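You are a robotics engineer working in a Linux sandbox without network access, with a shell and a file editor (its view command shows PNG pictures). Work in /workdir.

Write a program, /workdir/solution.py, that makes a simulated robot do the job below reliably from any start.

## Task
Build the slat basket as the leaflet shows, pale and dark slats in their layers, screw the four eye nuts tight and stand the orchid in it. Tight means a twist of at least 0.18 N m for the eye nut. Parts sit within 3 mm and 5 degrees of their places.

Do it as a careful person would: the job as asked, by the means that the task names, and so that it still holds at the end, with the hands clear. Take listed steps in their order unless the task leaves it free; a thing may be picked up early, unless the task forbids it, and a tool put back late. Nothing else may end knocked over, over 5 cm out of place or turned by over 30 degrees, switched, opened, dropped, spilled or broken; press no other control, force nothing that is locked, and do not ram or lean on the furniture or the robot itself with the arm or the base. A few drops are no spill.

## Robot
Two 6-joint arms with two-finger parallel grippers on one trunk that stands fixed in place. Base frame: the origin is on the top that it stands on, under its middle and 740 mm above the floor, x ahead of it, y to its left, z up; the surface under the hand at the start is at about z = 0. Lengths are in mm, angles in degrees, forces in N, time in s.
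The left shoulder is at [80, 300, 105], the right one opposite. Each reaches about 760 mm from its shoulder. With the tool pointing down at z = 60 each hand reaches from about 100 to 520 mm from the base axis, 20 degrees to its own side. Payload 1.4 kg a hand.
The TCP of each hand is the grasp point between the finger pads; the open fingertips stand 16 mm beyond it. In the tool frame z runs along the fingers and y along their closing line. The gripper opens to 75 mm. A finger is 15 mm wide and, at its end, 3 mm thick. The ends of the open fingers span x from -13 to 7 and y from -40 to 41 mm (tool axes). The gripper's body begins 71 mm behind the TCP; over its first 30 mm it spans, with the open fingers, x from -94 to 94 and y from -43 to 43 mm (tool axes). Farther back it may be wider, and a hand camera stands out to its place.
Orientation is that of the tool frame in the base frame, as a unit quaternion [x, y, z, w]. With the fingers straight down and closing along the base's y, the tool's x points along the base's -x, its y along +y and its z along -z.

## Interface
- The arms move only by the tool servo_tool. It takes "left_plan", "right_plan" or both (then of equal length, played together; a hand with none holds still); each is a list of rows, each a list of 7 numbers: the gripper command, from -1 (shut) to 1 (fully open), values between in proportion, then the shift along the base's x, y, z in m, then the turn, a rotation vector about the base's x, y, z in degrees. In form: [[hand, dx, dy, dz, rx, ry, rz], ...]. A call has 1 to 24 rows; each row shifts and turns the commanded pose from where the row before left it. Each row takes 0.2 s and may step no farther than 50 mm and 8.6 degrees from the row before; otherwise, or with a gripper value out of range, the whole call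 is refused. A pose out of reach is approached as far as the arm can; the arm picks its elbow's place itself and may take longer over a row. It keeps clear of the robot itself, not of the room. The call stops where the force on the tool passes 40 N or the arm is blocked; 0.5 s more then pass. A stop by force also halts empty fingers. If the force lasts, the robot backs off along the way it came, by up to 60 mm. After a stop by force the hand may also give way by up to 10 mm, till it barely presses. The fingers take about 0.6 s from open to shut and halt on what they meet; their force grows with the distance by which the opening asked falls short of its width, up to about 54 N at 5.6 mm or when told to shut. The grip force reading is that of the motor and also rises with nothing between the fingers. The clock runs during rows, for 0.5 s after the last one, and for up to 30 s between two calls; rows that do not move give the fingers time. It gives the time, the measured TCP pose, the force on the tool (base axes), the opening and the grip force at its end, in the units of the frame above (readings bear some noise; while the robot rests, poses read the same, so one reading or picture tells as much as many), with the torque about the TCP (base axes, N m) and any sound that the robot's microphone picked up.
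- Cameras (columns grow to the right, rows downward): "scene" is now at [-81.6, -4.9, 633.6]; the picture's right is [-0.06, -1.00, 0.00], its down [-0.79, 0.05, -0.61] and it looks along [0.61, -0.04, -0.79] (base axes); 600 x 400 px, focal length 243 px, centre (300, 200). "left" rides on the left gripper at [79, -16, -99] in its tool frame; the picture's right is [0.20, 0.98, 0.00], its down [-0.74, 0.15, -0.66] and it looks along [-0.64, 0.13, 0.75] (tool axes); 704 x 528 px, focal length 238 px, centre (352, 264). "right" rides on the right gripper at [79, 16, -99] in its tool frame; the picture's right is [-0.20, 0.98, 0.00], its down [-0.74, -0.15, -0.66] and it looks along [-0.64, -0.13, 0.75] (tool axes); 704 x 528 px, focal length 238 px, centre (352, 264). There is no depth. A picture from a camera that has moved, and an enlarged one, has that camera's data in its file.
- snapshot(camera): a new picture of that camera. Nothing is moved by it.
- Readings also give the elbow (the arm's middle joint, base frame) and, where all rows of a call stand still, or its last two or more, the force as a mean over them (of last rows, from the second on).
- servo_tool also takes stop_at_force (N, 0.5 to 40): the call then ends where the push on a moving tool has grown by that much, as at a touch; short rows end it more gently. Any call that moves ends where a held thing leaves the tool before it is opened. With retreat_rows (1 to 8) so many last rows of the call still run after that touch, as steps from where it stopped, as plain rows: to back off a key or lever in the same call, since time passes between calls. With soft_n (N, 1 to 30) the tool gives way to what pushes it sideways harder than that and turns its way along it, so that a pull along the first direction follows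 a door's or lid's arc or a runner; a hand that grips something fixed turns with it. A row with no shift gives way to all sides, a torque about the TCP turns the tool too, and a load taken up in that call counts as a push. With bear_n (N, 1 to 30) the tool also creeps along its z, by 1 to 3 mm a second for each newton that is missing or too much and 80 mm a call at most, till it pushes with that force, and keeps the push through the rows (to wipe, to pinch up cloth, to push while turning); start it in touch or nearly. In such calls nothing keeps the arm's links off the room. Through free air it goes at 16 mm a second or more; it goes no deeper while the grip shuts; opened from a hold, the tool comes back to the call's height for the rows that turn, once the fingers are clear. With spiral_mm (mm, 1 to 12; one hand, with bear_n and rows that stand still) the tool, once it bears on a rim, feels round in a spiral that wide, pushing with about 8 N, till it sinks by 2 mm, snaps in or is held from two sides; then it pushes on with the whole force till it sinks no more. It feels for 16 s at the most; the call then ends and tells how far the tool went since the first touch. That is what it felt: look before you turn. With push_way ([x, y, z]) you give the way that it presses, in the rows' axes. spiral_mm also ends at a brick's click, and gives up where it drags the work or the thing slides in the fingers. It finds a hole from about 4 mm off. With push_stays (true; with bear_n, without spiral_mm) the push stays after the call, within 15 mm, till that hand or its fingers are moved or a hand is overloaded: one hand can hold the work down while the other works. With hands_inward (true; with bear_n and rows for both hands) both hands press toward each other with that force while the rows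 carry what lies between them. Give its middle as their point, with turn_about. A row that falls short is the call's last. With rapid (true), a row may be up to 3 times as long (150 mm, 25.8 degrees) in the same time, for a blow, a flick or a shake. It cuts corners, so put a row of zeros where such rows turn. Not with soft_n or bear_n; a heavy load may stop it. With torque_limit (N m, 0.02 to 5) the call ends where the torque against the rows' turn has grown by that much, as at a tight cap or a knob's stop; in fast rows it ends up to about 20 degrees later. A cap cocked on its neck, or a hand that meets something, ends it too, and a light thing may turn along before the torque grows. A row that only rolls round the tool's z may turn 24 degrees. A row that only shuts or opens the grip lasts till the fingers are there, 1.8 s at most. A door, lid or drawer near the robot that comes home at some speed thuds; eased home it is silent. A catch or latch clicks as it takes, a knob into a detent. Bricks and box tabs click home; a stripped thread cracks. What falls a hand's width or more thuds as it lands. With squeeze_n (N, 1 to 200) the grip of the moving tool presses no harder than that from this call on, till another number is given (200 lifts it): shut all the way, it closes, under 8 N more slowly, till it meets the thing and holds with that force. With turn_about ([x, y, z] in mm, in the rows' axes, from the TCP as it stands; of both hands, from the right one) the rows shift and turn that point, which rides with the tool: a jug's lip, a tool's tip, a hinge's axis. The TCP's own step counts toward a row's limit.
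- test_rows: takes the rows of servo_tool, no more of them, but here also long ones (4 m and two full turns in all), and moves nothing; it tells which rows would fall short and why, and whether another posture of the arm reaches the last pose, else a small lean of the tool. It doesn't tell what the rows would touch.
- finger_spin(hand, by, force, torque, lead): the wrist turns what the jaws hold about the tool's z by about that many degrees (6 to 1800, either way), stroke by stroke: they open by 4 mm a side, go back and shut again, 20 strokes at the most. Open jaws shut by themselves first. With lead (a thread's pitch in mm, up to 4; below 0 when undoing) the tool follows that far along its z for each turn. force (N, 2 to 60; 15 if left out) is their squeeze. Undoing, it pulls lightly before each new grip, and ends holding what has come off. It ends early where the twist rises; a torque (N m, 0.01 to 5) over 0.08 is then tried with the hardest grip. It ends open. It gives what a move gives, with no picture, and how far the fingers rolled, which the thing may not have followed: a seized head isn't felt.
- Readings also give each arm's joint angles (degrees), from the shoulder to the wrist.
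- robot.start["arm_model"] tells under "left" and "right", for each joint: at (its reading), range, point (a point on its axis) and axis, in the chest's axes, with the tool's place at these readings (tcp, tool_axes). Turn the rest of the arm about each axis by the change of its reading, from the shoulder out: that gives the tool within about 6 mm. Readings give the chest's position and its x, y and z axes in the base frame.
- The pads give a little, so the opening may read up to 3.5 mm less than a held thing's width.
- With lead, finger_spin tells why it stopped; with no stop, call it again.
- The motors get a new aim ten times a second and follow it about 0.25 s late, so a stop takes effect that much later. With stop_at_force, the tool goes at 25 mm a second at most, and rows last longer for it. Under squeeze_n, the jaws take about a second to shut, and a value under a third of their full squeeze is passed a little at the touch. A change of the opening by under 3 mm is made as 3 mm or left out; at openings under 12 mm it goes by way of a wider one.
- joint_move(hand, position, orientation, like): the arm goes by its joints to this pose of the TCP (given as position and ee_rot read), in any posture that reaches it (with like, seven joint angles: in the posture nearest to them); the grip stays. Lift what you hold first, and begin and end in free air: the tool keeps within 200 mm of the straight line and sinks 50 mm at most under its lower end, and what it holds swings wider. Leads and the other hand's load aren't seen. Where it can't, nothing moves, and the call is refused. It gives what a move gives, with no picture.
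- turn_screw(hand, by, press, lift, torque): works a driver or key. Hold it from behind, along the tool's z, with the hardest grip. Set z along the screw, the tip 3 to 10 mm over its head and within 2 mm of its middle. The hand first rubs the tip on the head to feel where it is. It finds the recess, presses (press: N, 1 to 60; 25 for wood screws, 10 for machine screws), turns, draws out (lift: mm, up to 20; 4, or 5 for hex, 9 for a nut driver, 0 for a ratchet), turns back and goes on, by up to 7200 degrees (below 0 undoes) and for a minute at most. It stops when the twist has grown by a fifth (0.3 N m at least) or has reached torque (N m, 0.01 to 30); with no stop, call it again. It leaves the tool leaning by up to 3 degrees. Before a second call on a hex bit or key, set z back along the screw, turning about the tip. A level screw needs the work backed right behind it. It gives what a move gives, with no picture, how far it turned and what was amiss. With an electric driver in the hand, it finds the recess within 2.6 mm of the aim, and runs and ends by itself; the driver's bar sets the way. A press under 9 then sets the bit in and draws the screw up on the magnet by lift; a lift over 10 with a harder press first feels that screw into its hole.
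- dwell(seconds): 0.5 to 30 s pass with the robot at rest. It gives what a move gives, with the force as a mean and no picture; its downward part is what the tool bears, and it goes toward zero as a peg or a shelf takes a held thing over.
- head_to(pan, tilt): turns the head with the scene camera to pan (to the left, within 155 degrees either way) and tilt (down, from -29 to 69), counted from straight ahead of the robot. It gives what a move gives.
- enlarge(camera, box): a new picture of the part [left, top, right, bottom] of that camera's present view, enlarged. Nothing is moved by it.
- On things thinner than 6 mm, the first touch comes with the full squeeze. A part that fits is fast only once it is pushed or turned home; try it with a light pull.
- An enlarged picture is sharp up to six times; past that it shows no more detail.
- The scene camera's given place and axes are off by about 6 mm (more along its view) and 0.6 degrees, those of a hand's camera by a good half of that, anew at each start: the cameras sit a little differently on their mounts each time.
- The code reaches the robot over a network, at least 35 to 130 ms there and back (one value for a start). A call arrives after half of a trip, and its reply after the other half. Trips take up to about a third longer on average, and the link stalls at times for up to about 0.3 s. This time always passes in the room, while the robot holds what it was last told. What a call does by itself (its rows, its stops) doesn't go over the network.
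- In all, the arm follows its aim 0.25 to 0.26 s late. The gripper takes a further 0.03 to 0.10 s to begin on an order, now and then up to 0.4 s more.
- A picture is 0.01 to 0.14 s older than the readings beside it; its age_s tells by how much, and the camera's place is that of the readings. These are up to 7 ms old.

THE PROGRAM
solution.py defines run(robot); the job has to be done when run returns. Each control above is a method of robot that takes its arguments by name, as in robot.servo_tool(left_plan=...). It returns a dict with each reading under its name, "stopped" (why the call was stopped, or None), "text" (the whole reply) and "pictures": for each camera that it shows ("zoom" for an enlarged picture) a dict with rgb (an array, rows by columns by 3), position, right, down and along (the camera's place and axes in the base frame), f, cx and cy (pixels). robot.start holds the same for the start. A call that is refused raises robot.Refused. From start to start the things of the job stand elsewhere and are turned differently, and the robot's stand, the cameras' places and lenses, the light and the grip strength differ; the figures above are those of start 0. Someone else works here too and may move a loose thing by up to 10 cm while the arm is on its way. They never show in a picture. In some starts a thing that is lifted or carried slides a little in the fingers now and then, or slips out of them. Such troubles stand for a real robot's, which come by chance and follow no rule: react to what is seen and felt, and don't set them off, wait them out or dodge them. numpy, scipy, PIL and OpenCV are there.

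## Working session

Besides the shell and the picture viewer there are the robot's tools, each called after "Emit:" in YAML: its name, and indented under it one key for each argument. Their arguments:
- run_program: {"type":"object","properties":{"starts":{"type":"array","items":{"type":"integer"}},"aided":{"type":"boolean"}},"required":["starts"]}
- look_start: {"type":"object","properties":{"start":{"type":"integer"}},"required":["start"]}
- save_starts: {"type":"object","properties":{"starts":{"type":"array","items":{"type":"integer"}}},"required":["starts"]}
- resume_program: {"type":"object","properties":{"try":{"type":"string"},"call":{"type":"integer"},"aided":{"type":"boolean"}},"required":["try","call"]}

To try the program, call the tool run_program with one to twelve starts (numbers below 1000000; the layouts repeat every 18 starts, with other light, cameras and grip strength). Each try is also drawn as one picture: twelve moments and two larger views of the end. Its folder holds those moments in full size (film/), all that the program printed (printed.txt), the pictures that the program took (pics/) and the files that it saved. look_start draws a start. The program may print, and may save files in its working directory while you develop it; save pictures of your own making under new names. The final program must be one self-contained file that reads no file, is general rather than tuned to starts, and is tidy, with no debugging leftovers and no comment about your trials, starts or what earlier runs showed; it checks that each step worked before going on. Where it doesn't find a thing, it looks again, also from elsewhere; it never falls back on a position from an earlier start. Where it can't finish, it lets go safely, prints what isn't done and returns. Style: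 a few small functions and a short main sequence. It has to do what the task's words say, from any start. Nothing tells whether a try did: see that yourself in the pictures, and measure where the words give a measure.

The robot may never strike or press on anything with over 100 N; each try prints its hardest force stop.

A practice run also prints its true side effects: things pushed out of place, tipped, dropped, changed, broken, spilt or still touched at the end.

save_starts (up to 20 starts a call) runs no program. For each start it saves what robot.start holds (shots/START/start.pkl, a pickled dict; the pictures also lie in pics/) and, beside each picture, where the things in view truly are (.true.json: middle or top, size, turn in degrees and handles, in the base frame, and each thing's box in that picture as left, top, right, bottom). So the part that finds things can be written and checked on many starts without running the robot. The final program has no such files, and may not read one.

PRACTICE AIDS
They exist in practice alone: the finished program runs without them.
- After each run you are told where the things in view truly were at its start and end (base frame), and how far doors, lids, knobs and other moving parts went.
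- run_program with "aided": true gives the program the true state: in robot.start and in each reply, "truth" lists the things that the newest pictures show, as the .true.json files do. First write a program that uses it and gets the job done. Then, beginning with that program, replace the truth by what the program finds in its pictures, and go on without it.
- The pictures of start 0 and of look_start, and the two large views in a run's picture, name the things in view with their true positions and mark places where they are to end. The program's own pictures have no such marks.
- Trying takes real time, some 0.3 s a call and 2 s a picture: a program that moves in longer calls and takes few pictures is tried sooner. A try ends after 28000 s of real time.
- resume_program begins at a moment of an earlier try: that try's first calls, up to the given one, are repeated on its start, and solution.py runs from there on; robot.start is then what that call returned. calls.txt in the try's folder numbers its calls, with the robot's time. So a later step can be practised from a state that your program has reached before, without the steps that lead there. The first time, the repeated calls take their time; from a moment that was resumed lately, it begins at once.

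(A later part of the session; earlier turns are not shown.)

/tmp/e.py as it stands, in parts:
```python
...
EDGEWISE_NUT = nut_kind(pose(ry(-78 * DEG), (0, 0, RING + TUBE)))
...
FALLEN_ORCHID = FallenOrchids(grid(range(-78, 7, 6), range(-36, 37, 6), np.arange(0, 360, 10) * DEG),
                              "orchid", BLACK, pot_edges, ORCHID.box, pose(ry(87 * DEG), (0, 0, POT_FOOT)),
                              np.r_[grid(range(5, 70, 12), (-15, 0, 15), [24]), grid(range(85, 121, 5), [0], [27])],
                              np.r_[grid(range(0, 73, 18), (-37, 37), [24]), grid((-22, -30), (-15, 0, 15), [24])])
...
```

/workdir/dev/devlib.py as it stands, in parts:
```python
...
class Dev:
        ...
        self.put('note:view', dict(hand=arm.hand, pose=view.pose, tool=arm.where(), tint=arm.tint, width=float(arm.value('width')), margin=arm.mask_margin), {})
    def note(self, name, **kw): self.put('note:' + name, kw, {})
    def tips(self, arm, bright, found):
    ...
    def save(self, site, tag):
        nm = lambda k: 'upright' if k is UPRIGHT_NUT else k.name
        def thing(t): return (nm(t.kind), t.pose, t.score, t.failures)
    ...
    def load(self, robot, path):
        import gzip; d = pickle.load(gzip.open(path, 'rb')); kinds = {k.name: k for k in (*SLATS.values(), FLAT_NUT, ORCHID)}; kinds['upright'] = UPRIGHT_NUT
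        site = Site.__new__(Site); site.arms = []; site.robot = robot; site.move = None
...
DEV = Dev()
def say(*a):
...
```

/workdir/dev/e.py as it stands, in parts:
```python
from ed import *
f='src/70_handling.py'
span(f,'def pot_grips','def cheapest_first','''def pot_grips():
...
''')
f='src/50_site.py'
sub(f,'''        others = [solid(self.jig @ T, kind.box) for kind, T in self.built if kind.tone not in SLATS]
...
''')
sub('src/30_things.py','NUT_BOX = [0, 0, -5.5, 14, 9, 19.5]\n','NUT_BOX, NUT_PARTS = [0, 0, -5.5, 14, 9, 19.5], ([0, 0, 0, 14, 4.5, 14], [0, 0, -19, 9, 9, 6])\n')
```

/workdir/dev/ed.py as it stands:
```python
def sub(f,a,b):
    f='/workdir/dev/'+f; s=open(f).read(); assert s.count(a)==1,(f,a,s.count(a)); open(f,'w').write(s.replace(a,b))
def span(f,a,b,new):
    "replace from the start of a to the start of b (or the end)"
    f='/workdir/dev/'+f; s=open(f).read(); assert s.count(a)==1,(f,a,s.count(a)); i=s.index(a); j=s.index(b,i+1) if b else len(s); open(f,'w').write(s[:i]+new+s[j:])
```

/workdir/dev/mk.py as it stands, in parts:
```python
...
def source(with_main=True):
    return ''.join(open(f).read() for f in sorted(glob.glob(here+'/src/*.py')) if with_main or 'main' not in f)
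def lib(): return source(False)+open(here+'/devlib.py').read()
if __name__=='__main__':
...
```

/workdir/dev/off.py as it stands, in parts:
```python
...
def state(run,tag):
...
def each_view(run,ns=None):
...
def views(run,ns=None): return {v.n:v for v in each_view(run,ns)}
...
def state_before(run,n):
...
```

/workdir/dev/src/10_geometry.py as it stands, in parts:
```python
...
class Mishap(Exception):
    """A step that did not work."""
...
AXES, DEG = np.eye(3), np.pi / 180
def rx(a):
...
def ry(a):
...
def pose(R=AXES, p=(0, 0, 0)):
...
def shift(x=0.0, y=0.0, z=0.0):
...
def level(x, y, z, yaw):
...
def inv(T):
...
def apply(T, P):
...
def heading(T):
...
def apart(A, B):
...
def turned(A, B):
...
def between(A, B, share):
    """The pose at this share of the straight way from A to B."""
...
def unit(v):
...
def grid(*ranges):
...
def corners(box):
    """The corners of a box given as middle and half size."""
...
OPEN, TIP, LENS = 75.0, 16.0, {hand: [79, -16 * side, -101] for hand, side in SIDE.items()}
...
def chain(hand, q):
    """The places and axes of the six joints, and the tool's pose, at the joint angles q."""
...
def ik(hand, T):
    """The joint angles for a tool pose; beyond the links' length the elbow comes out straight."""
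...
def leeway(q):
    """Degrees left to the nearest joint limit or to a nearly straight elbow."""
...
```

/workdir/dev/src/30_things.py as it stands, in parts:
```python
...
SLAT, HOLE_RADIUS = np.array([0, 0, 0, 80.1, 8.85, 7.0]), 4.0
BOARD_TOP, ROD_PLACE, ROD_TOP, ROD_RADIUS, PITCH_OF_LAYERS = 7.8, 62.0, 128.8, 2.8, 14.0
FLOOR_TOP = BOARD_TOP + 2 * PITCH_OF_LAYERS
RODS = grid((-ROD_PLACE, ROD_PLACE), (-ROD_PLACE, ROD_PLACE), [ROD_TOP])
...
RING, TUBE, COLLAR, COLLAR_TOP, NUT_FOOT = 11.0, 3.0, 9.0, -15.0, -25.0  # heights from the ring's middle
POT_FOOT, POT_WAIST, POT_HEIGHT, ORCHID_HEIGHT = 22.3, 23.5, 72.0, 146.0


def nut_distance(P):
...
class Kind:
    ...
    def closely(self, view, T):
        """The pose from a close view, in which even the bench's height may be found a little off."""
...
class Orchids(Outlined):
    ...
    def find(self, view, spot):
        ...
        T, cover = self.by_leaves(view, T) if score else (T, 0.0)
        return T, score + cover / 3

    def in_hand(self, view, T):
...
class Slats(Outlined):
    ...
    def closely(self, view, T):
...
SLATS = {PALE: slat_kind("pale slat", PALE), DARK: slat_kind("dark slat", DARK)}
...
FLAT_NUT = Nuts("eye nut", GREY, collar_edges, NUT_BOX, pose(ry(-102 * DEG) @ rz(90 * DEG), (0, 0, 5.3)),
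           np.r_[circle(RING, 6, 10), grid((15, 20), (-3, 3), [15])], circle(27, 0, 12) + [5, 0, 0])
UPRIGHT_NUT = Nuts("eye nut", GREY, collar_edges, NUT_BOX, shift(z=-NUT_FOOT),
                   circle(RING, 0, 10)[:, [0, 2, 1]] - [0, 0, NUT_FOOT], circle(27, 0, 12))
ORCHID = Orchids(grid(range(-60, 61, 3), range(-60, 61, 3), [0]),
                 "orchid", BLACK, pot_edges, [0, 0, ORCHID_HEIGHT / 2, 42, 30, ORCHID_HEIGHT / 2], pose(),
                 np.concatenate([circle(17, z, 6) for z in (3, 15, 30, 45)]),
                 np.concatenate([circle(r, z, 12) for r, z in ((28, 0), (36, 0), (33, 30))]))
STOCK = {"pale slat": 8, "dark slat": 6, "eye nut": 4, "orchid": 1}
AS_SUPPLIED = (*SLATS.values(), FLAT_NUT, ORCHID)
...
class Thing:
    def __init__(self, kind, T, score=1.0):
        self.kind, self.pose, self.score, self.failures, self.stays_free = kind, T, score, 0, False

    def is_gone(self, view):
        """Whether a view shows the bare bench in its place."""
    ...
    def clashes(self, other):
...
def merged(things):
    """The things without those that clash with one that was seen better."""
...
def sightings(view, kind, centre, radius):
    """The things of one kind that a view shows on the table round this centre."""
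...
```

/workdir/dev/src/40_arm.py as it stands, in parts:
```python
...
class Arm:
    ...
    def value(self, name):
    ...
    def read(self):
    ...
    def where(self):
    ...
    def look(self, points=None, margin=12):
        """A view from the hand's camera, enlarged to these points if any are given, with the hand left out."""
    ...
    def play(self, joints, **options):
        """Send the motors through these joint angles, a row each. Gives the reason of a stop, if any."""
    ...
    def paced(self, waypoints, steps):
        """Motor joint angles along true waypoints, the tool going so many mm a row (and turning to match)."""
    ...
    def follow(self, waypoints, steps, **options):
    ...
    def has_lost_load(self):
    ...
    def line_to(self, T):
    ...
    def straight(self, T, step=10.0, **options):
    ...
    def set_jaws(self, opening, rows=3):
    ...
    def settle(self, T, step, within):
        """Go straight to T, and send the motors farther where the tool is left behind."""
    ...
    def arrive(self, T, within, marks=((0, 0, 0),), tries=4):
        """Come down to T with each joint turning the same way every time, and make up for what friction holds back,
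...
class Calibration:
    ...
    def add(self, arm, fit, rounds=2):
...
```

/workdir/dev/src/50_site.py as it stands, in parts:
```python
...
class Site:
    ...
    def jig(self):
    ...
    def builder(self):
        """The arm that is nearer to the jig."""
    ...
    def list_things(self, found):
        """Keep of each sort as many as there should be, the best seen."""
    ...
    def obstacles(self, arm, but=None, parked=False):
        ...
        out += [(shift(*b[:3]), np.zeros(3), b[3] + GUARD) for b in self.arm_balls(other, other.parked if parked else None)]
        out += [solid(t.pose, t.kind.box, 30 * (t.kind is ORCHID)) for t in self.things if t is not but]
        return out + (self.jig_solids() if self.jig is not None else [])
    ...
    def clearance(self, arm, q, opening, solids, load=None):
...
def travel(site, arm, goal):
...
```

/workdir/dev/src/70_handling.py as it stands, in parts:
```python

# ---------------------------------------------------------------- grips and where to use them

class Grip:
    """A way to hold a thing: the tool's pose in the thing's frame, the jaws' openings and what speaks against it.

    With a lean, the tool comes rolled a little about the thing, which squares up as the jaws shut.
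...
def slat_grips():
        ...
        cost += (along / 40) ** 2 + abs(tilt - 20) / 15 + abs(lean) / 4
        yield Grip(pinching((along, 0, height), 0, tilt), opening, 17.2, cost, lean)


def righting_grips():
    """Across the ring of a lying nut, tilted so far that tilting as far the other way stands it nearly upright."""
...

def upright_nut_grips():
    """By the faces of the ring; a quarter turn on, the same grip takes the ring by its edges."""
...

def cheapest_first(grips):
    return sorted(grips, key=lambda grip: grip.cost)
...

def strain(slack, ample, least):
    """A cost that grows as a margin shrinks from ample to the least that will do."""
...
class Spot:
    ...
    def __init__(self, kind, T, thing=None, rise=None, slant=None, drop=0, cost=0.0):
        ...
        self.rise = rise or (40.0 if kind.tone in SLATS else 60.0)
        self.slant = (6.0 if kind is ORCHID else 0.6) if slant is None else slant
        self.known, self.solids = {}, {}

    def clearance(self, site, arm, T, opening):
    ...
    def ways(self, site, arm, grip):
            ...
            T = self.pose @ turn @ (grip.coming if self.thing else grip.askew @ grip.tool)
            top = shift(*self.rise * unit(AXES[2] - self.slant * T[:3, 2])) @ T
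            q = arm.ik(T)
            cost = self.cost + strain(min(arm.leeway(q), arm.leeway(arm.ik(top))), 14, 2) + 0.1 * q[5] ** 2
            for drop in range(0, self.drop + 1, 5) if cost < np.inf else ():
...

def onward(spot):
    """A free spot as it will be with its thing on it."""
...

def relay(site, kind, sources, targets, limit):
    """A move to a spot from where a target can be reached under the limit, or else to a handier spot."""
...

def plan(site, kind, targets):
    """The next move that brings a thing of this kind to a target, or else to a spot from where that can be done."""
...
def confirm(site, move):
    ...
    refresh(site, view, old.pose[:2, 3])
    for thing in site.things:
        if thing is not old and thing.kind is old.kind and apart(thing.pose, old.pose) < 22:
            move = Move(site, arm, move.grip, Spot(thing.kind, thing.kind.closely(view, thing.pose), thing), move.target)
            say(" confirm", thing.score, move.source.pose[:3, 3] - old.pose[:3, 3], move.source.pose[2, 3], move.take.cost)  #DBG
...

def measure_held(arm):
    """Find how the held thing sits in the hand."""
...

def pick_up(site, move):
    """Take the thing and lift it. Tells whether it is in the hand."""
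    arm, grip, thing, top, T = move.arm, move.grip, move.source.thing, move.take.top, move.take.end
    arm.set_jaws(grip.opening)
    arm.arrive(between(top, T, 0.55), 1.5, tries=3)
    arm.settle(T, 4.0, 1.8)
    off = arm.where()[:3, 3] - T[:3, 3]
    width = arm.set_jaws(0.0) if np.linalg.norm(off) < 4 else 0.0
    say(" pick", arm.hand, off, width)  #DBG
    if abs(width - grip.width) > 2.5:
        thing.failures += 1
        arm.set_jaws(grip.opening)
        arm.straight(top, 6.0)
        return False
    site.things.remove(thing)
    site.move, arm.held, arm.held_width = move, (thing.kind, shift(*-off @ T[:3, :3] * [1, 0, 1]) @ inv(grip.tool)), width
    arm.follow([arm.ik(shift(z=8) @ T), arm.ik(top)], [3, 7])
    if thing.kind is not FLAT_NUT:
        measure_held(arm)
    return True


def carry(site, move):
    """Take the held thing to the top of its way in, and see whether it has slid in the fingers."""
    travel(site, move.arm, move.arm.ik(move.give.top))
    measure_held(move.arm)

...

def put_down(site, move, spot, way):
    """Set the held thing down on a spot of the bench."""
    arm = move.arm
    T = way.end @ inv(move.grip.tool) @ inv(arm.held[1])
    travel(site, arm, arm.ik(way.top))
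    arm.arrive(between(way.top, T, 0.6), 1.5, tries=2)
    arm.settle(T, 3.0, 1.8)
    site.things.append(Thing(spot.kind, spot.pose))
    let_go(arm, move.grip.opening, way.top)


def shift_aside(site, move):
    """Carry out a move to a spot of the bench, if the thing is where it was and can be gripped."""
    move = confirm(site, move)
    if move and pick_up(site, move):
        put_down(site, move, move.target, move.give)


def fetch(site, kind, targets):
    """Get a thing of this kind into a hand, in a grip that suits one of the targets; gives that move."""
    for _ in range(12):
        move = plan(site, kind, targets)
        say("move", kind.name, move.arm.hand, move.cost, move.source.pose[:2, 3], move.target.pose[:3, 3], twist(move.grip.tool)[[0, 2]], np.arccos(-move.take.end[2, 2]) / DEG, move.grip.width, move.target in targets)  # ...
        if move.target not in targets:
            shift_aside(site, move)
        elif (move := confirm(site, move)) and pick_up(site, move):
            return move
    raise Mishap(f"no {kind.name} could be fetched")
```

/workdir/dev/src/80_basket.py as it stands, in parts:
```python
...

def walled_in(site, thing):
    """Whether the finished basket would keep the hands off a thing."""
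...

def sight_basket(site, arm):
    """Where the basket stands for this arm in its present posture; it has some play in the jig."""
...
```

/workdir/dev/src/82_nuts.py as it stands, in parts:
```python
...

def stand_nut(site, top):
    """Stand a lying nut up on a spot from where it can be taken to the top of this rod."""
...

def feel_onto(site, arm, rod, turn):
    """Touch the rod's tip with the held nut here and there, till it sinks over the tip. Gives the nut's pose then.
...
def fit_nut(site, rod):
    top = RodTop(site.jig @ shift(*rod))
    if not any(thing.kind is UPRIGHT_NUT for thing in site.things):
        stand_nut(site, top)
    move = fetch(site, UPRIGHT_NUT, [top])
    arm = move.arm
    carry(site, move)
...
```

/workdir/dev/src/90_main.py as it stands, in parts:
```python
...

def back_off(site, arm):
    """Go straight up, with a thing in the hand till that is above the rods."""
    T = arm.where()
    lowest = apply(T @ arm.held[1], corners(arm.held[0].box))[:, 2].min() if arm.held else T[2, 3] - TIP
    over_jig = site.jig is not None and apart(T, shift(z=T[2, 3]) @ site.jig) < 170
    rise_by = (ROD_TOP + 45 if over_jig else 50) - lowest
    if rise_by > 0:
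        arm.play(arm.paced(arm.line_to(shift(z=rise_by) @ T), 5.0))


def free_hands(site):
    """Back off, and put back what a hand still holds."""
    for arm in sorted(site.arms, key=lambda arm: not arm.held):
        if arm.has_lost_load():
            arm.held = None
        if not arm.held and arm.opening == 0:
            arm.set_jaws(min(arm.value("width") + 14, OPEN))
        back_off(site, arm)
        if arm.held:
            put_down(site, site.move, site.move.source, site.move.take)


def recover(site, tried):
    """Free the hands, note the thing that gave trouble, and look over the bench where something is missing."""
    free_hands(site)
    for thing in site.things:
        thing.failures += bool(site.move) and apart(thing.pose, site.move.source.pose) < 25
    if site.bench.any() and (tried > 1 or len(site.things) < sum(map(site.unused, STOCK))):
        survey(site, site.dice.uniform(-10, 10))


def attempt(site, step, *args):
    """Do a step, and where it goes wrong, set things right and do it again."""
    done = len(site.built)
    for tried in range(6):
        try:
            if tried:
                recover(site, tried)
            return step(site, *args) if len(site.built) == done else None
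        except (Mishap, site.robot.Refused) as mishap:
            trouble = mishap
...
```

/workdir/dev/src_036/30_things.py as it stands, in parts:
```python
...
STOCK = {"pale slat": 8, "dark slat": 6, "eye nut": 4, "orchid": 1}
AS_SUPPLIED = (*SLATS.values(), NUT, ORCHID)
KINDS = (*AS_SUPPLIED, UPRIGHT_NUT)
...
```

```bash
cd /workdir/dev; sed -i 's/AS_SUPPLIED = (\*SLATS.values(), NUT, ORCHID)/AS_SUPPLIED = (*SLATS.values(), FLAT_NUT, ORCHID)/' /tmp/e.py
python3 - <<'E'
s=open('/tmp/e.py').read()
s=s.replace('''grid(range(-78, 7, 6), range(-36, 37, 6)''','''grid(range(-6, 79, 6), range(-36, 37, 6)''').replace('ry(87 * DEG)','ry(-87 * DEG)')
s=s.replace('grid(range(5, 70, 12), (-15, 0, 15), [24]), grid(range(85, 121, 5), [0], [27])','grid(range(-65, 0, 12), (-15, 0, 15), [24]), grid(range(-120, -84, 5), [0], [27])')
s=s.replace('grid(range(0, 73, 18), (-37, 37), [24]), grid((-22, -30), (-15, 0, 15), [24])','grid(range(-72, 1, 18), (-37, 37), [24]), grid((22, 30), (-15, 0, 15), [24])')
open('/tmp/e.py','w').write(s)
E
PYTHONPATH=. python3 /tmp/e.py
cat > /tmp/e2.py <<'E'
from ed import *
f='src/70_handling.py'
span(f,'def righting_grips():','def upright_nut_grips','''def toward_foot(kind, point, tilt):
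    """The tool's two poses on a lying thing when it is tilted toward the thing's foot. Tilting back stands that up."""
    return [inv(kind.rest) @ shift(*point) @ pinching((0, 0, 0), 90 - 90 * way, way * tilt) for way in (1, -1)]


def flat_nut_grips():
    """Across the ring. The nut is let go nearly upright, on the rim of its foot."""
    for tilt, back, (opening, cost) in itertools.product((45, 40), (45, 40), ((46, 0), (38, 1))):
        for tool in toward_foot(FLAT_NUT, (1, 0, 1), tilt):
            side, left_over = np.sign(tool[1, 2]), (102 - tilt - back) * DEG
            rim = shift(0, side * COLLAR, NUT_FOOT)
            yield Grip(tool, opening, 27.0, cost + (90 - tilt - back) / 4, askew=rim @ pose(rx(-side * left_over)) @ inv(rim))


def righting_grips(kind, point, opening, width):
    return [Grip(tool, opening, width, abs(tilt - 37) / 8) for tilt in (32, 37, 42) for tool in toward_foot(kind, point, tilt)]


def lying_grips(kind, holds):
    """Grips that leave a lying thing as it lies. A hold is a point for the fingertips, a yaw, a lean, a width and a cost."""
    for (point, yaw, lean, width, cost), half, tilt, (room, more) in itertools.product(
            holds, (0, 180), (10, 18, 25, 32, 40, 46), ((19, 0), (10, 1))):
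        frame = level(*point, (yaw + half) * DEG) @ shift(z=6) @ pose(rx(lean * DEG)) @ shift(z=abs(lean) / 10 - 6)
        yield Grip(inv(kind.rest) @ frame @ pinching((tilt / 8 - 5, 0, 0), 0, tilt), width + room, width, cost + more + tilt / 40)


''')
span(f,'def cheapest_first(grips):','def strain','''def cheapest_first(*grips):
    return sorted(itertools.chain(*grips), key=lambda grip: grip.cost)


BY_RING = [((0, 0, 1), yaw, 0, 27.0, abs(yaw) / 30) for yaw in (0, -15, 15, -30, 30)]
BY_COLLAR = [((20, 0, 3), yaw, lean, 18.0, 1 + abs(yaw) / 15 + abs(lean) / 15)
             for yaw in (0, -12, 12) for lean in (0, -10, 10, -20, 20)]
BY_ENDS = [((6, 0, 1), 90 + yaw, 0, 39.5, 2.5 + abs(yaw) / 15) for yaw in (0, -15, 15)]
GRIPS = {**dict.fromkeys(SLATS.values(), cheapest_first(slat_grips())),
         FLAT_NUT: cheapest_first(flat_nut_grips()),
         EDGEWISE_NUT: cheapest_first(righting_grips(EDGEWISE_NUT, (-2, 0, 6), 28, 5.4)),
         UPRIGHT_NUT: cheapest_first(upright_nut_grips()),
         ORCHID: cheapest_first(pot_grips(range(-36, 37, 9), (22, 26, 30, 35, 42, 50))),
         FALLEN_ORCHID: cheapest_first(righting_grips(FALLEN_ORCHID, (-66, 0, 13), 68, 50.5))}
RELAY_GRIPS = {**GRIPS,  # for a move from one spot of the bench to another
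               FLAT_NUT: cheapest_first(lying_grips(FLAT_NUT, BY_RING + BY_COLLAR + BY_ENDS)),
               EDGEWISE_NUT: cheapest_first(lying_grips(EDGEWISE_NUT, [((-2, 0, 7), 0, 0, 5.4, 0), *BY_COLLAR, *BY_ENDS])),
               ORCHID: cheapest_first(GRIPS[ORCHID], pot_grips(range(-90, 90, 10), [57])),
               FALLEN_ORCHID: cheapest_first(lying_grips(FALLEN_ORCHID, [((-35, 0, 12), 0, 0, 46.5, 0)]))}


''')
sub(f,'''        self.slant = (6.0 if kind is ORCHID else 0.6) if slant is None else slant
        self.known, self.solids = {}, {}
''','''        self.slant = (6.0 if kind.name == ORCHID.name else 0.6) if slant is None else slant
        self.known, self.solids = {}, {}

    def above(self, T):
        """The top of the way in that ends at the tool pose T."""
        return shift(*self.rise * unit(AXES[2] - self.slant * T[:3, 2])) @ T
''')
sub(f,'''            top = shift(*self.rise * unit(AXES[2] - self.slant * T[:3, 2])) @ T
            q = arm.ik(T)
''','''            q, top = arm.ik(T), self.above(T)
''')
span(f,'def onward(spot):','def relay(','''def spot_of(thing, cost=0.0):
    return Spot(thing.kind, thing.pose, thing, cost=cost)


def onward(spot):
    """A free spot as it will be with its thing on it."""
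    return spot_of(Thing(spot.kind, spot.pose))


def handy(site, thing, limit, **changes):
    """Whether a thing could be gripped at a cost under the limit if the site were changed like this."""
    site, spot = copy.copy(site), spot_of(thing)
    vars(site).update(changes)
    return any(spot.way(site, arm, grip).cost < limit - grip.cost
               for grip in RELAY_GRIPS[thing.kind] if grip.cost < limit for arm in site.arms)


def move_away(site, thing, suits, limit):
    """A move of a thing to a free spot where it suits."""
    spots = (spot for spot in free_spots(site, thing.kind, range(-180, 180, 30)) if suits(onward(spot).thing))
    return best_move(site, RELAY_GRIPS[thing.kind], [spot_of(thing)], list(itertools.islice(spots, 200)), limit)


def unblock(site, things):
    """A move that takes away what keeps the hands off one of these things."""
    for thing, other in itertools.product(things, site.things):
        rest = [t for t in site.things if t is not other]
        if other is not thing and apart(other.pose, thing.pose) < 260 and handy(site, thing, 8, things=rest):
            move = move_away(site, other, lambda moved: apart(moved.pose, thing.pose) > 260, 14)
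            if move:
                return move
    return None


''')
span(f,'def plan(site','def measure_held','''def ideal_cost(site, kind, targets):
    """The cost of a move to the best target from a spot where the thing lies perfectly."""
    ideal = min((grip.cost + target.way(site, arm, grip).cost
                 for grip in GRIPS[kind][:400] for arm in site.arms for target in targets[:8]), default=np.inf)
    if ideal == np.inf:
        raise Mishap(f"the {kind.name}'s place is out of reach")
    return ideal


def standing_spots(site, kind, targets):
    """Free spots for an upright thing from where it can well be taken to one of the targets."""
    limit = ideal_cost(site, kind, targets) + 1.5
    spots = (spot for spot in free_spots(site, kind, (-15, 15, -40, 40))
             if best_move(site, GRIPS[kind], [onward(spot)], targets, limit))
    return list(itertools.islice(spots, 40))


def plan(site, wanted, targets):
    """The next move toward bringing a thing of this kind to a target. One that lies the wrong way is stood up first."""
    things = [thing for thing in site.things if thing.kind.name == wanted.name]
    things.sort(key=lambda t: t.failures - 2 * (t.kind is wanted) + apart(t.pose, shift(*site.builder.foot)) / 1000)
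    for kind in dict.fromkeys(thing.kind for thing in things):
        goals = targets if kind is wanted else standing_spots(site, wanted, targets)
        sources = [spot_of(t, k / 10 + t.failures) for k, t in enumerate(t for t in things if t.kind is kind)]
        ideal = ideal_cost(site, kind, goals)
        move = best_move(site, GRIPS[kind], sources, goals, ideal + 3) or relay(site, kind, sources, goals, ideal + 2.7)
        if move:
            return move
    move = unblock(site, things)
    if not move:
        raise Mishap(f"no {wanted.name} can be gripped" if things else f"no {wanted.name} was found")
    return move


# ---------------------------------------------------------------- picking up and putting down

def refresh(site, view, centre):
    """Bring the list of loose things up to date from a close view. Gives the known things that it showed well."""
    found, shown = merged(site.sightings(view, KINDS, centre, 170)), []
    say("  seen", [(DEV.name(t.kind), t.pose[:2, 3].round().tolist(), round(float(t.score), 2)) for t in found])  #DBG
    for old in site.things:
        for new in [t for t in found if t.kind.name == old.kind.name and t.clashes(old)][:1]:
            found.remove(new)
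            if new.score > min(old.score, WELL_SEEN) or old.is_gone(view):
                old.kind, old.pose, old.score = new.kind, new.pose, max(new.score, old.score)
                shown.append(old)
    site.list_things(found + [thing for thing in site.things if thing in shown or not thing.is_gone(view)])
    return shown


def confirm(site, move):
    """Look at the thing from just above. Gives the move for what was seen, if it still holds.

    A thing that has shown poorly from several sides is taken to be where it was seen best."""
    arm, thing, site.move = move.arm, move.source.thing, move
    park(site, site.other(arm))
    if arm.opening < OPEN:
        arm.set_jaws(OPEN)
    travel(site, arm, arm.ik(move.take.top))
    view = arm.look()
    shown = thing in refresh(site, view, thing.pose[:2, 3])
    if thing in site.things and thing.kind is move.source.kind and (shown or thing.failures >= 1):
        thing.pose = thing.kind.closely(view, thing.pose) if shown else thing.pose
        say(" confirm", shown, thing.score, thing.pose[:3, 3] - move.source.pose[:3, 3], thing.pose[2, 3])  #DBG
        move, here = Move(site, arm, move.grip, spot_of(thing), move.target), arm.where()
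        if move.cost < np.inf and apart(move.take.top, here) < 25 and turned(move.take.top, here) < 25 * DEG:
            return move
    thing.failures += 0.5
    return None


''')
span(f,'def pick_up(site, move):','def carry(','''def pick_up(site, move):
    """Take the thing and lift it. Tells whether it is in the hand as it should be."""
    arm, grip, thing, top, T = move.arm, move.grip, move.source.thing, move.take.top, move.take.end
    arm.set_jaws(grip.opening)
    arm.arrive(between(top, T, 0.55), 1.5, tries=3)
    arm.settle(T, 4.0, 1.8)
    off = arm.where()[:3, 3] - T[:3, 3]
    width = arm.set_jaws(0.0) if np.linalg.norm(off) < 4 else 0.0
    on_its_side = thing.kind.tone in SLATS and abs(width - SLAT_GRIPPED_ON_ITS_SIDE) < 1.5
    say(" pick", arm.hand, off, width)  #DBG
    if abs(width - grip.width) > 2.5 and not on_its_side:
        thing.failures, thing.score = thing.failures + 1, POORLY_SEEN
        arm.set_jaws(grip.opening)
        arm.straight(top, 6.0)
        return False
    site.things.remove(thing)
    site.move, arm.held, arm.held_width = move, (thing.kind, shift(*-off @ T[:3, :3] * [1, 0, 1]) @ inv(grip.tool)), width
    arm.follow([arm.ik(shift(z=8) @ T), arm.ik(top)], [3, 7])
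    if on_its_side:
        tip_over(site, move)
    elif thing.kind in AS_BUILT:
        measure_held(arm)
    return not on_its_side


''')
span(f,'def put_down(site, move, spot, way):',None,'''def put_down(site, move, spot, way):
    """Set the held thing down on a spot of the bench."""
    arm = move.arm
    T = way.end @ inv(move.grip.tool) @ inv(arm.held[1])
    travel(site, arm, arm.ik(way.top))
    arm.arrive(between(way.top, T, 0.6), 1.5, tries=2)
    arm.settle(T, 3.0, 1.8)
    site.things.append(Thing(spot.kind, spot.pose, WELL_SEEN))
    let_go(arm, move.grip.opening, way.top)


def tip_over(site, move):
    """Let a slat that lay on its side go rolled so far that it falls flat."""
    grips = [Grip(move.grip.tool, 28, move.grip.width, 0, askew=pose(rx(roll * DEG), (0, 0, 16))) for roll in (58, -58)]
    spots = free_spots(site, move.source.kind, (60, 90, 120))
    spot, way = min(((spot, spot.way(site, move.arm, grip)) for spot in spots for grip in grips),
                    key=lambda option: option[1].cost, default=(None, Way()))
    if way.cost == np.inf:
        raise Mishap("there is no room to turn a slat over")
    put_down(site, move, spot, way)


def shift_aside(site, move):
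    """Carry out a move to a spot of the bench, if the thing is where it was and can be gripped."""
    move = confirm(site, move)
    if move and pick_up(site, move):
        put_down(site, move, move.target, move.give)


def fetch(site, kind, targets):
    """Get a thing of this kind into a hand, in a grip that suits one of the targets; gives that move."""
    for _ in range(14):
        move = plan(site, kind, targets)
        say("move", DEV.name(move.source.kind), move.arm.hand, move.cost, move.source.pose[:2, 3], move.target.pose[:3, 3], twist(move.grip.tool)[[0, 2]], np.arccos(-move.take.end[2, 2]) / DEG, move.grip.width, move.target in targets)  #DBG
        if move.target not in targets:
            shift_aside(site, move)
        elif (move := confirm(site, move)) and pick_up(site, move):
            return move
    raise Mishap(f"no {kind.name} could be fetched")
''')
sub(f,'''# ---------------------------------------------------------------- grips and where to use them
''','''# ---------------------------------------------------------------- grips and where to use them

SLAT_GRIPPED, SLAT_GRIPPED_ON_ITS_SIDE = 17.2, 13.5

''')
sub(f,'opening, 17.2, cost, lean)','opening, SLAT_GRIPPED, cost, lean)')
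f='src/30_things.py'
sub(f,'''KINDS = (*AS_SUPPLIED, EDGEWISE_NUT, UPRIGHT_NUT, FALLEN_ORCHID)''','''AS_BUILT = (*SLATS.values(), UPRIGHT_NUT, ORCHID)
KINDS = (*AS_SUPPLIED, EDGEWISE_NUT, UPRIGHT_NUT, FALLEN_ORCHID)
WELL_SEEN, POORLY_SEEN = 0.55, 0.3  # scores of sightings''')
f='src/80_basket.py'
span(f,'def walled_in(site, thing):','def sight_basket','''FINISHED = [*slat_places(), *((UPRIGHT_NUT, shift(*rod) @ level(0, 0, 17, a)) for rod in RODS for a in (0, np.pi / 2))]


def make_room(site):
    """Move out what the basket is going to wall in, as far as it can be gripped by now."""
    def stays_free(thing):
        return handy(site, thing, 3.5, built=FINISHED, things=[])

    for thing in [t for t in site.things if apart(t.pose, site.jig) < 280 and t.failures < 4 and not t.stays_free]:
        thing.stays_free = stays_free(thing)
        if thing in site.things and not thing.stays_free:
            move = move_away(site, thing, stays_free, 7 + len(site.built))
            say("walled in", thing.kind.name, thing.pose[:2, 3], move and (move.arm.hand, move.cost, move.target.pose[:2, 3], move.grip.width))  #DBG
            if move:
                shift_aside(site, move)


''')
f='src/82_nuts.py'
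span(f,'def stand_nut(','def feel_onto','')
sub(f,'''    top = RodTop(site.jig @ shift(*rod))
    if not any(thing.kind is UPRIGHT_NUT for thing in site.things):
        stand_nut(site, top)
    move = fetch(site, UPRIGHT_NUT, [top])
''','''    move = fetch(site, UPRIGHT_NUT, [RodTop(site.jig @ shift(*rod))])
''')
sub('src/50_site.py','30 * (t.kind is ORCHID))','30 * (t.kind.name == ORCHID.name))')
f='src/90_main.py'
span(f,'def back_off(site, arm):','def attempt(','''def back_off(site, arm):
    """Go straight up till the hand and its load are above the rods, or away from the bench as after a pick."""
    T = arm.where()
    lowest = apply(T @ arm.held[1], corners(arm.held[0].box))[:, 2].min() if arm.held else T[2, 3] - TIP
    if site.jig is not None and np.abs(inv(site.jig) @ T)[:2, 3].max() < 115:
        goal = shift(z=max(ROD_TOP + 45 - lowest, 0)) @ T
    elif site.move and site.move.arm is arm and lowest < 40 + 2 * site.move.source.kind.box[2] * (not arm.held):
        goal = site.move.source.above(T)
    else:
        return
    arm.play(arm.paced(arm.line_to(goal), 5.0))


def free_hand(site, arm):
    """Back off, and put back what the hand still holds, or look for what it has lost."""
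    lost = None
    if arm.has_lost_load():
        kind, T, arm.held = arm.held[0], arm.where() @ arm.held[1], None
        lost = Thing(kind, level(*T[:2, 3], 0, heading(T @ inv(kind.rest))) @ kind.rest, 0.0)
        site.things.append(lost)
    if not arm.held and arm.opening == 0:
        arm.set_jaws(max(site.move.grip.opening, WIDE))
    back_off(site, arm)
    if arm.held:
        put_down(site, site.move, site.move.source, site.move.take)
    elif lost:
        refresh(site, arm.look(), lost.pose[:2, 3])


def free_hands(site):
    for arm in sorted(site.arms, key=lambda arm: not arm.held):
        free_hand(site, arm)


def recover(site, tried):
    """Free the hands, note the thing that gave trouble, and look over the bench where something is missing."""
    free_hands(site)
    if site.move:
        site.move.source.thing.failures += 1
    if site.bench.any() and (tried > 1 or sum(t.score > WELL_SEEN for t in site.things) < sum(map(site.unused, STOCK))):
        survey(site, site.dice.uniform(-10, 10))


''')
f='devlib.py'
sub(f,"nm = lambda k: 'upright' if k is UPRIGHT_NUT else k.name","nm = self.name")
sub(f,"    def note(self","    def name(self, k): return {UPRIGHT_NUT: 'upright', EDGEWISE_NUT: 'edgewise', FALLEN_ORCHID: 'fallen'}.get(k, k.name)\n    def note(self")
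sub(f,"kinds = {k.name: k for k in (*SLATS.values(), FLAT_NUT, ORCHID)}; kinds['upright'] = UPRIGHT_NUT","kinds = {self.name(k): k for k in KINDS}")
E
PYTHONPATH=. python3 /tmp/e2.py && python3 mk.py
```

```text
2184 lines
```

```bash
cd /workdir/dev; cat > /tmp/e2.py <<'E'
from ed import *
f='src/70_handling.py'
span(f,'def tip_over(site, move):','def shift_aside','')
sub(f,'''    on_its_side = thing.kind.tone in SLATS and abs(width - SLAT_GRIPPED_ON_ITS_SIDE) < 1.5
''','')
sub(f,''' > 2.5 and not on_its_side:
        thing.failures, thing.score = thing.failures + 1, POORLY_SEEN
''',''' > 2.2:
        thing.failures, thing.score = thing.failures + 1, POORLY_SEEN
        thing.on_its_side = thing.kind.tone in SLATS and abs(width - SLAT_ON_ITS_SIDE) < 1.5
''')
sub(f,'''    if on_its_side:
        tip_over(site, move)
    elif thing.kind in AS_BUILT:
        measure_held(arm)
    return not on_its_side
''','''    if move.target.on_jig:
        measure_held(arm)
    return True
'''.replace("move.target.on_jig","thing.kind in AS_BUILT and not thing.on_its_side"))
sub(f,"Tells whether it is in the hand as it should be.","Tells whether it is in the hand.")
sub(f,'SLAT_GRIPPED, SLAT_GRIPPED_ON_ITS_SIDE = 17.2, 13.5','FLAT_SLAT, SLAT_ON_ITS_SIDE = 17.2, 13.5  # widths as the jaws read them')
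sub(f,'opening, SLAT_GRIPPED, cost, lean)\n','''opening, FLAT_SLAT, cost, lean)


def tipping_grips():
    """By the upper half of a slat that lies on its side. It is let go on an edge, rolled so far that it falls flat."""
    for along, tilt, side in grid((0, -20, 20, -40, 40, -58, 58), (0, 8, 14, 20, 26, 32), (1, -1)):
        askew = shift(0, -side * SLAT[4], 3 - SLAT[5]) @ pose(rx(-side * 55 * DEG)) @ shift(0, -side * SLAT[5], SLAT[5])
        yield Grip(pinching((along, 0, 2), 0, tilt), 24, SLAT_ON_ITS_SIDE, (along / 40) ** 2 + tilt / 20, askew=askew)
''')
sub(f,'''def plan(site, wanted, targets):''','''def tip_over(site, thing):
    """A move that lays a slat flat which lies on its side."""
    spots = [Spot(spot.kind, spot.pose, slant=6.0) for spot in free_spots(site, thing.kind, (60, 90, 120))]
    return best_move(site, cheapest_first(tipping_grips()), [spot_of(thing)], spots, 14)


def plan(site, wanted, targets):''')
sub(f,'''    for kind in dict.fromkeys(thing.kind for thing in things):
''','''    for thing in things:
        if thing.on_its_side and (move := tip_over(site, thing)):
            return move
    for kind in dict.fromkeys(thing.kind for thing in things):
''')
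sub('src/30_things.py','''        self.kind, self.pose, self.score, self.failures, self.stays_free = kind, T, score, 0, False
''','''        self.kind, self.pose, self.score = kind, T, score
        self.failures, self.stays_free, self.on_its_side = 0, False, False
''')
f='src/90_main.py'
sub(f,'''    if site.move:
        site.move.source.thing.failures += 1
''','''    for thing in site.things:
        thing.failures += bool(site.move) and apart(thing.pose, site.move.source.pose) < 25
''')
sub(f,'t.score > WELL_SEEN','t.score >= WELL_SEEN')
sub(f,'max(site.move.grip.opening, WIDE)','max(site.move.grip.opening, arm.value("width") + 14)')
sub(f,'''lowest < 40 + 2 * site.move.source.kind.box[2] * (not arm.held):''','''lowest < (ORCHID_HEIGHT if site.move.source.kind is ORCHID else 40):''')
E
PYTHONPATH=. python3 /tmp/e2.py && python3 mk.py
cat > /tmp/a.py <<'E'
import sys; sys.path.insert(0,'/workdir/dev'); from off import *
for run,ns in (('036_start50',[967,1156,1223,1316,1326,1407,1460,970,1005]),('036_start62',[1069,1080,1082,1090])):
    site=state_before(run,ns[0])
    for n,v in views(run,ns).items():
        t=time.time(); F=site.sightings(v,[FLAT_NUT,EDGEWISE_NUT,UPRIGHT_NUT],v.tool[:2,3],200)
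        print(run,n,round(time.time()-t,1),[(DEV.name(f.kind),f.pose[:2,3].round().tolist(),round(heading(f.pose@inv(f.kind.rest))/DEG),round(float(f.score),2)) for f in F])
site=state('036_start50','18')
for v in each_view('036_start50',range(1629,1690)):
    site.hide_robot(v,[a for a in site.arms if a.hand==v.hand][0])
    t=time.time(); F=site.sightings(v,[ORCHID,FALLEN_ORCHID],v.pose[:2,3],700)
    if F: print(v.n,round(time.time()-t,1),[(DEV.name(f.kind),apply(f.pose,[0,0,72]).round().tolist(),round(heading(f.pose@inv(f.kind.rest))/DEG),round(float(f.score),2)) for f in F])
E
python3 /tmp/a.py
```

```text
2188 lines
036_start50 967 0.3 [('edgewise', [572.0, -512.0], -41, 0.74)]
036_start50 970 1.8 [('eye nut', [540.0, -184.0], 180, 0.67), ('upright', [523.0, -190.0], 109, 0.45)]
036_start50 1005 0.4 [('edgewise', [377.0, -312.0], 154, 0.55), ('upright', [365.0, -306.0], 163, 0.74)]
036_start50 1156 0.3 [('edgewise', [573.0, -512.0], -41, 0.74)]
036_start50 1223 0.2 [('eye nut', [598.0, -520.0], 153, 0.46), ('edgewise', [573.0, -512.0], -42, 0.75)]
036_start50 1316 0.3 [('eye nut', [582.0, -524.0], 131, 0.48), ('edgewise', [567.0, -510.0], -61, 0.74)]
036_start50 1326 0.4 [('eye nut', [584.0, -522.0], 135, 0.49), ('edgewise', [566.0, -508.0], -54, 0.75)]
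036_start50 1407 0.4 [('eye nut', [574.0, -519.0], 139, 0.5), ('edgewise', [558.0, -508.0], -56, 0.74)]
036_start50 1460 0.5 [('eye nut', [557.0, -557.0], 76, 0.75), ('edgewise', [543.0, -549.0], 20, 0.55)]
036_start62 1069 1.3 [('eye nut', [527.0, -90.0], -93, 0.64)]
036_start62 1080 1.0 [('edgewise', [534.0, -93.0], -96, 0.58), ('upright', [533.0, -104.0], 73, 0.5)]
036_start62 1082 1.0 [('edgewise', [534.0, -92.0], -94, 0.54), ('upright', [533.0, -103.0], 70, 0.45)]
036_start62 1090 1.6 [('edgewise', [530.0, -91.0], -88, 0.64)]
1634 0.8 [('fallen', [866.0, 575.0, 26.0], 25, 0.44)]
1658 0.1 [('fallen', [502.0, -462.0, 27.0], 75, 0.9)]
1665 0.3 [('fallen', [503.0, -469.0, 26.0], 70, 0.7)]
1667 0.3 [('fallen', [495.0, -466.0, 27.0], 72, 0.91)]
1677 0.3 [('fallen', [491.0, -465.0, 27.0], 70, 0.94)]
1683 0.3 [('fallen', [698.0, 271.0, 26.0], 28, 0.45)]
```

```bash
cd /workdir/dev; cat > /tmp/a.py <<'E'
import sys; sys.path.insert(0,'/workdir/dev'); from off import *
for f in sorted(glob.glob('/workdir/runs/036_start50/state_trouble_1[6-9]*')+glob.glob('/workdir/runs/036_start50/state_trouble_2*')):
    s=DEV.load(None,f); print(f[-9:],[(t.kind.name,t.pose[:2,3].round(),round(t.score,2)) for t in s.things])
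out=[]
for f in sorted(glob.glob('/workdir/runs/03[56]_*/state_0_*')):
    s=DEV.load(None,f); out.append([round(float(t.score),2) for t in s.things if t.kind is ORCHID]+[round(float(min(t.score for t in s.things if t.kind.name==k)),2) for k in ('pale slat','dark slat','eye nut')])
print(out)
seen=set()
for f in sorted(glob.glob('/workdir/runs/03[4-6]_*/state_0_*'))[::-1]:
    k=int(f.split('start')[1].split('/')[0])%18
    if k in seen: continue
    seen.add(k); s=DEV.load(None,f); row=[]
    for t in s.things:
        if apart(t.pose,s.jig)<280:
            c=next((lim for lim in (1.5,2.5,3.5,4.5,5.5) if handy(s,t,lim,built=FINISHED,things=[])),9)
            if c>2.5: row.append((t.kind.name[:4],t.pose[:2,3].round().tolist(),c))
    print(k,row)
E
python3 /tmp/a.py
```

```text
_1628.pkl []
_1687.pkl []
_1743.pkl []
_1801.pkl []
_1883.pkl [('orchid', array([663., 434.]), np.float64(0.27))]
_1950.pkl [('orchid', array([663., 434.]), np.float64(0.27))]
[[0.97, 0.91, 0.81, 0.68], [0.95, 0.91, 0.77, 0.64], [0.97, 0.82, 0.92, 0.68], [0.97, 0.89, 0.84, 0.65], [0.96, 0.82, 0.85, 0.66], [0.99, 0.81, 0.88, 0.71], [0.89, 0.93, 0.9, 0.71], [0.98, 0.95, 0.82, 0.71], [0.97, 0.92, 0.91, 0.7], [0.93, 0.92, 0.83, 0.57], [0.95, 0.97, 0.87, 0.63], [0.96, 0.89, 0.87, 0.73]]
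13 [('pale', [497.0, -129.0], 3.5)]
12 [('dark', [252.0, -247.0], 4.5)]
11 [('eye ', [505.0, -34.0], 5.5)]
10 []
9 [('eye ', [405.0, -229.0], 4.5)]
8 [('eye ', [523.0, -93.0], 5.5)]
7 []
0 [('eye ', [502.0, -164.0], 9)]
17 []
16 []
15 [('dark', [223.0, -302.0], 3.5)]
14 [('dark', [331.0, -237.0], 3.5), ('eye ', [538.0, -185.0], 4.5)]
```

```bash
cd /workdir/dev; cat > /tmp/e2.py <<'E'
from ed import *
sub('src/30_things.py','''        return T, score + cover / 3
''','''        score += cover / 3
        return T, score * (score > WELL_SEEN)
''')
sub('src/30_things.py','''WELL_SEEN, POORLY_SEEN = 0.55, 0.3  # scores of sightings
''','')
sub('src/30_things.py','''POT_HEIGHT, ORCHID_HEIGHT = 22.3, 23.5, 72.0, 146.0
''','''POT_HEIGHT, ORCHID_HEIGHT = 22.3, 23.5, 72.0, 146.0
WELL_SEEN, POORLY_SEEN = 0.55, 0.3  # scores of sightings
''')
E
PYTHONPATH=. python3 /tmp/e2.py
cat >> off.py <<'E'
def show(m): return m and f"{DEV.name(m.source.kind)} {m.arm.hand} cost {m.cost:.1f} ({m.take.cost:.1f},{m.give.cost:.1f}) {m.source.pose[:2,3].round()} -> {DEV.name(m.target.kind)} {m.target.pose[:3,3].round()} w {m.grip.width} tilt {np.arccos(-m.take.end[2,2])/DEG:.0f}/{np.arccos(-m.give.end[2,2])/DEG:.0f}"
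def dry(site,kind,targets,n=5):
    for _ in range(n):
        t=time.time()
        try: m=plan(site,kind,targets)
        except Mishap as e: print('  MISHAP',e,round(time.time()-t)); return False
        print('  ',round(time.time()-t),'s',show(m),flush=True)
        if m.target in targets: return True
        site.things.remove(m.source.thing); site.things.append(Thing(m.target.kind,m.target.pose))
def orchid_targets(site): return [Spot(ORCHID, site.jig @ level(0, 0, FLOOR_TOP, yaw * DEG), rise=145, slant=0, cost=4 * (yaw != 90)) for yaw in (90, 60, 120, 30, 150, 0)]
E
cat > /tmp/a.py <<'E'
import sys; sys.path.insert(0,'/workdir/dev'); from off import *
for run in ('036_start53','036_start65','036_start66'):
    s=state(run,'trouble'); print(run,[(DEV.name(t.kind),t.pose[:2,3].round(),t.failures) for t in s.things])
    for t in s.things: t.failures=0
    dry(s,UPRIGHT_NUT,[RodTop(s.jig@shift(*RODS[3]))])
s=state('036_start62','17'); t=[t for t in s.things if t.kind is FLAT_NUT][0]; t.kind=EDGEWISE_NUT; t.pose=level(533,-92,0,-93*DEG)@t.kind.rest
print(62); dry(s,UPRIGHT_NUT,[RodTop(s.jig@shift(*RODS[3]))])
for yaw in (72,0,180,-90):
    s=state('036_start50','18'); s.things=[Thing(FALLEN_ORCHID,level(492,-468,0,yaw*DEG)@shift(72)@FALLEN_ORCHID.rest)]
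    print(50,yaw); dry(s,ORCHID,orchid_targets(s))
E
python3 /tmp/a.py
```

```text
036_start53 [('eye nut', array([ 632., -405.]), np.int64(0)), ('orchid', array([ 527., -407.]), np.int64(0))]
   8 s orchid right cost 0.1 (0.0,0.1) [ 527. -407.] -> orchid [ 378. -309.    0.] w 50.5 tilt 30/30
   6 s eye nut right cost 5.5 (0.2,0.7) [ 632. -405.] -> eye nut [ 347. -434.    5.] w 39.5 tilt 46/46
   1 s eye nut right cost 1.0 (0.1,0.9) [ 347. -434.] -> upright [ 299. -506.   25.] w 27.0 tilt 45/45
   0 s upright right cost 1.0 (0.0,0.8) [ 299. -506.] -> upright [436. -45. 154.] w 5.4 tilt 28/28
036_start65 [('eye nut', array([ 540., -454.]), np.int64(0)), ('orchid', array([ 466., -450.]), 0)]
   9 s orchid right cost 0.7 (0.2,0.5) [ 466. -450.] -> orchid [ 285. -507.    0.] w 50.5 tilt 30/30
   2 s eye nut right cost 1.0 (0.4,0.6) [ 540. -454.] -> upright [ 363. -267.   25.] w 27.0 tilt 45/45
   0 s upright right cost 1.2 (0.0,0.0) [ 363. -267.] -> upright [444. -39. 154.] w 5.4 tilt 35/35
036_start66 [('eye nut', array([ 415., -226.]), np.float64(13.0)), ('orchid', array([ 653., -394.]), np.int64(0))]
   18 s eye nut right cost 9.4 (0.9,4.6) [ 415. -226.] -> eye nut [ 304. -304.    5.] w 18.0 tilt 21/21
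   1 s eye nut right cost 1.1 (0.3,0.8) [ 304. -304.] -> upright [ 363. -263.   25.] w 27.0 tilt 45/45
   0 s upright right cost 1.1 (0.0,0.3) [ 363. -263.] -> upright [441. -41. 154.] w 5.4 tilt 32/32
62
   10 s edgewise right cost 4.8 (1.6,2.1) [533. -92.] -> edgewise [ 353. -354.   14.] w 5.4 tilt 40/40
   1 s edgewise right cost 3.1 (2.1,0.4) [ 353. -354.] -> upright [ 356. -268.   25.] w 5.4 tilt 32/46
   0 s upright right cost 1.5 (0.0,0.4) [ 356. -268.] -> upright [448. -43. 154.] w 5.4 tilt 35/35
50 72
  MISHAP no orchid can be gripped 11
50 0
   13 s fallen right cost 0.6 (0.0,0.1) [ 564. -468.] -> fallen [ 367. -308.   22.] w 46.5 tilt 18/18
   9 s fallen right cost 0.7 (0.0,0.4) [ 367. -308.] -> fallen [ 314. -471.   22.] w 46.5 tilt 10/10
   13 s fallen right cost 0.4 (0.0,0.1) [ 314. -471.] -> fallen [ 367. -308.   22.] w 46.5 tilt 10/10
   9 s fallen right cost 0.7 (0.0,0.4) [ 367. -308.] -> fallen [ 314. -471.   22.] w 46.5 tilt 10/10
   13 s fallen right cost 0.4 (0.0,0.1) [ 314. -471.] -> fallen [ 367. -308.   22.] w 46.5 tilt 10/10
50 180
   12 s fallen right cost 3.7 (0.0,3.5) [ 420. -468.] -> fallen [ 255. -394.   22.] w 46.5 tilt 10/10
   9 s fallen right cost 1.4 (0.1,0.6) [ 255. -394.] -> orchid [ 336. -433.    0.] w 50.5 tilt 32/55
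   0 s orchid right cost 1.8 (0.0,0.6) [ 336. -433.] -> orchid [ 386. -103.   36.] w 50.5 tilt 35/35
50 -90
   10 s fallen right cost 0.7 (0.3,0.4) [ 492. -540.] -> orchid [ 367. -308.    0.] w 50.5 tilt 37/50
   0 s orchid right cost 1.9 (0.1,0.6) [ 367. -308.] -> orchid [ 386. -103.   36.] w 50.5 tilt 35/35
```

```bash
cd /workdir/dev; cat > /tmp/a.py <<'E'
import sys; sys.path.insert(0,'/workdir/dev'); from off import *
s=state('036_start50','18'); s.things=[]; arm=s.arms[1]
for kind in (FALLEN_ORCHID,EDGEWISE_NUT):
  up=ORCHID if kind is FALLEN_ORCHID else UPRIGHT_NUT
  goals=[Spot(up,level(360,-320,0,y*DEG)@up.rest) for y in (-15,15,-40,40)]
  print('give',[round(min(g.cost+t.way(s,arm,g).cost for t in goals),1) for g in GRIPS[kind]])
  for r in (260,340,450):
    row=[];row2=[]
    for yaw in range(-180,180,30):
        t=Thing(kind,level(60,-300,0,-20*DEG)@level(r,0,0,yaw*DEG)@shift(50*(kind is FALLEN_ORCHID))@kind.rest); sp=spot_of(t)
        m=best_move(s,GRIPS[kind],[sp],goals,20); row.append(m and round(m.cost,1))
        row2.append(round(min(g.cost+sp.way(s,arm,g).cost for g in RELAY_GRIPS[kind]),1))
    print(r,*row,'|',*row2)
t=Thing(FALLEN_ORCHID,level(492,-468,0,72*DEG)@shift(72)@FALLEN_ORCHID.rest); sp=spot_of(t)
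for g in RELAY_GRIPS[FALLEN_ORCHID][:12]:
    T=t.pose@g.tool; q=arm.ik(T); print((q/DEG).round(),round(arm.leeway(arm.ik(sp.above(T))),1),round(sp.clearance(s,arm,T,g.opening),1))
E
python3 /tmp/a.py
```

```text
give [inf, np.float64(0.0), inf, np.float64(0.6), inf, np.float64(0.6)]
260 None None None 1.1 0.2 None None None 0.2 1.2 None None | 0.3 0.3 0.4 0.5 0.3 0.3 0.3 0.3 0.3 0.5 0.4 0.3
340 None None None 2.1 0.3 None None None 0.3 2.3 None None | 0.3 0.3 0.4 0.5 0.3 0.3 0.3 0.3 0.3 0.5 0.4 0.3
450 None None None None 0.3 None None None 0.3 None None None | 0.3 0.3 0.6 inf 0.6 0.5 0.5 0.5 0.6 inf 0.6 0.3
give [np.float64(3.4), np.float64(0.0), np.float64(3.5), np.float64(0.6), inf, np.float64(0.6)]
260 None None None 0.3 0.2 3.4 3.4 3.4 0.2 0.4 None None | 0.3 0.3 0.3 0.5 0.3 0.3 0.3 0.3 0.4 0.5 0.3 0.3
340 None None None 0.9 0.3 3.4 3.4 3.4 0.3 1.1 None None | 0.3 0.3 0.4 0.5 0.4 0.3 0.3 0.3 0.4 0.5 0.3 0.3
450 None None None None 0.4 3.4 3.4 3.4 0.6 None None None | 0.5 0.5 0.6 2.9 0.6 0.5 0.4 0.5 0.6 2.9 0.6 0.5
[-15.  48.  59.  74.  80. -87.] -4.5 51.0
[-19.  48.  59.  74. 100.  89.] -5.0 51.0
[-18.  48.  58.  74.  72. -90.] -5.9 51.0
[-16.  48.  58.  75. 108.  93.] -7.3 51.0
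[-21.  49.  58.  76.  65. -93.] -8.0 51.0
[-13.  49.  56.  77. 115.  96.] -10.6 43.3
[-24.  50.  56.  78.  58. -97.] -11.5 51.0
[-10.  51.  54.  80. 122.  99.] -15.5 32.6
[ -26.   53.   54.   81.   51. -101.] -17.8 51.0
[ -7.  54.  51.  84. 129. 104.] -26.7 21.8
[ -28.   55.   51.   85.   45. -105.] -28.1 51.0
[ -5.  58.  47.  89. 135. 108.] -29.6 14.9
```

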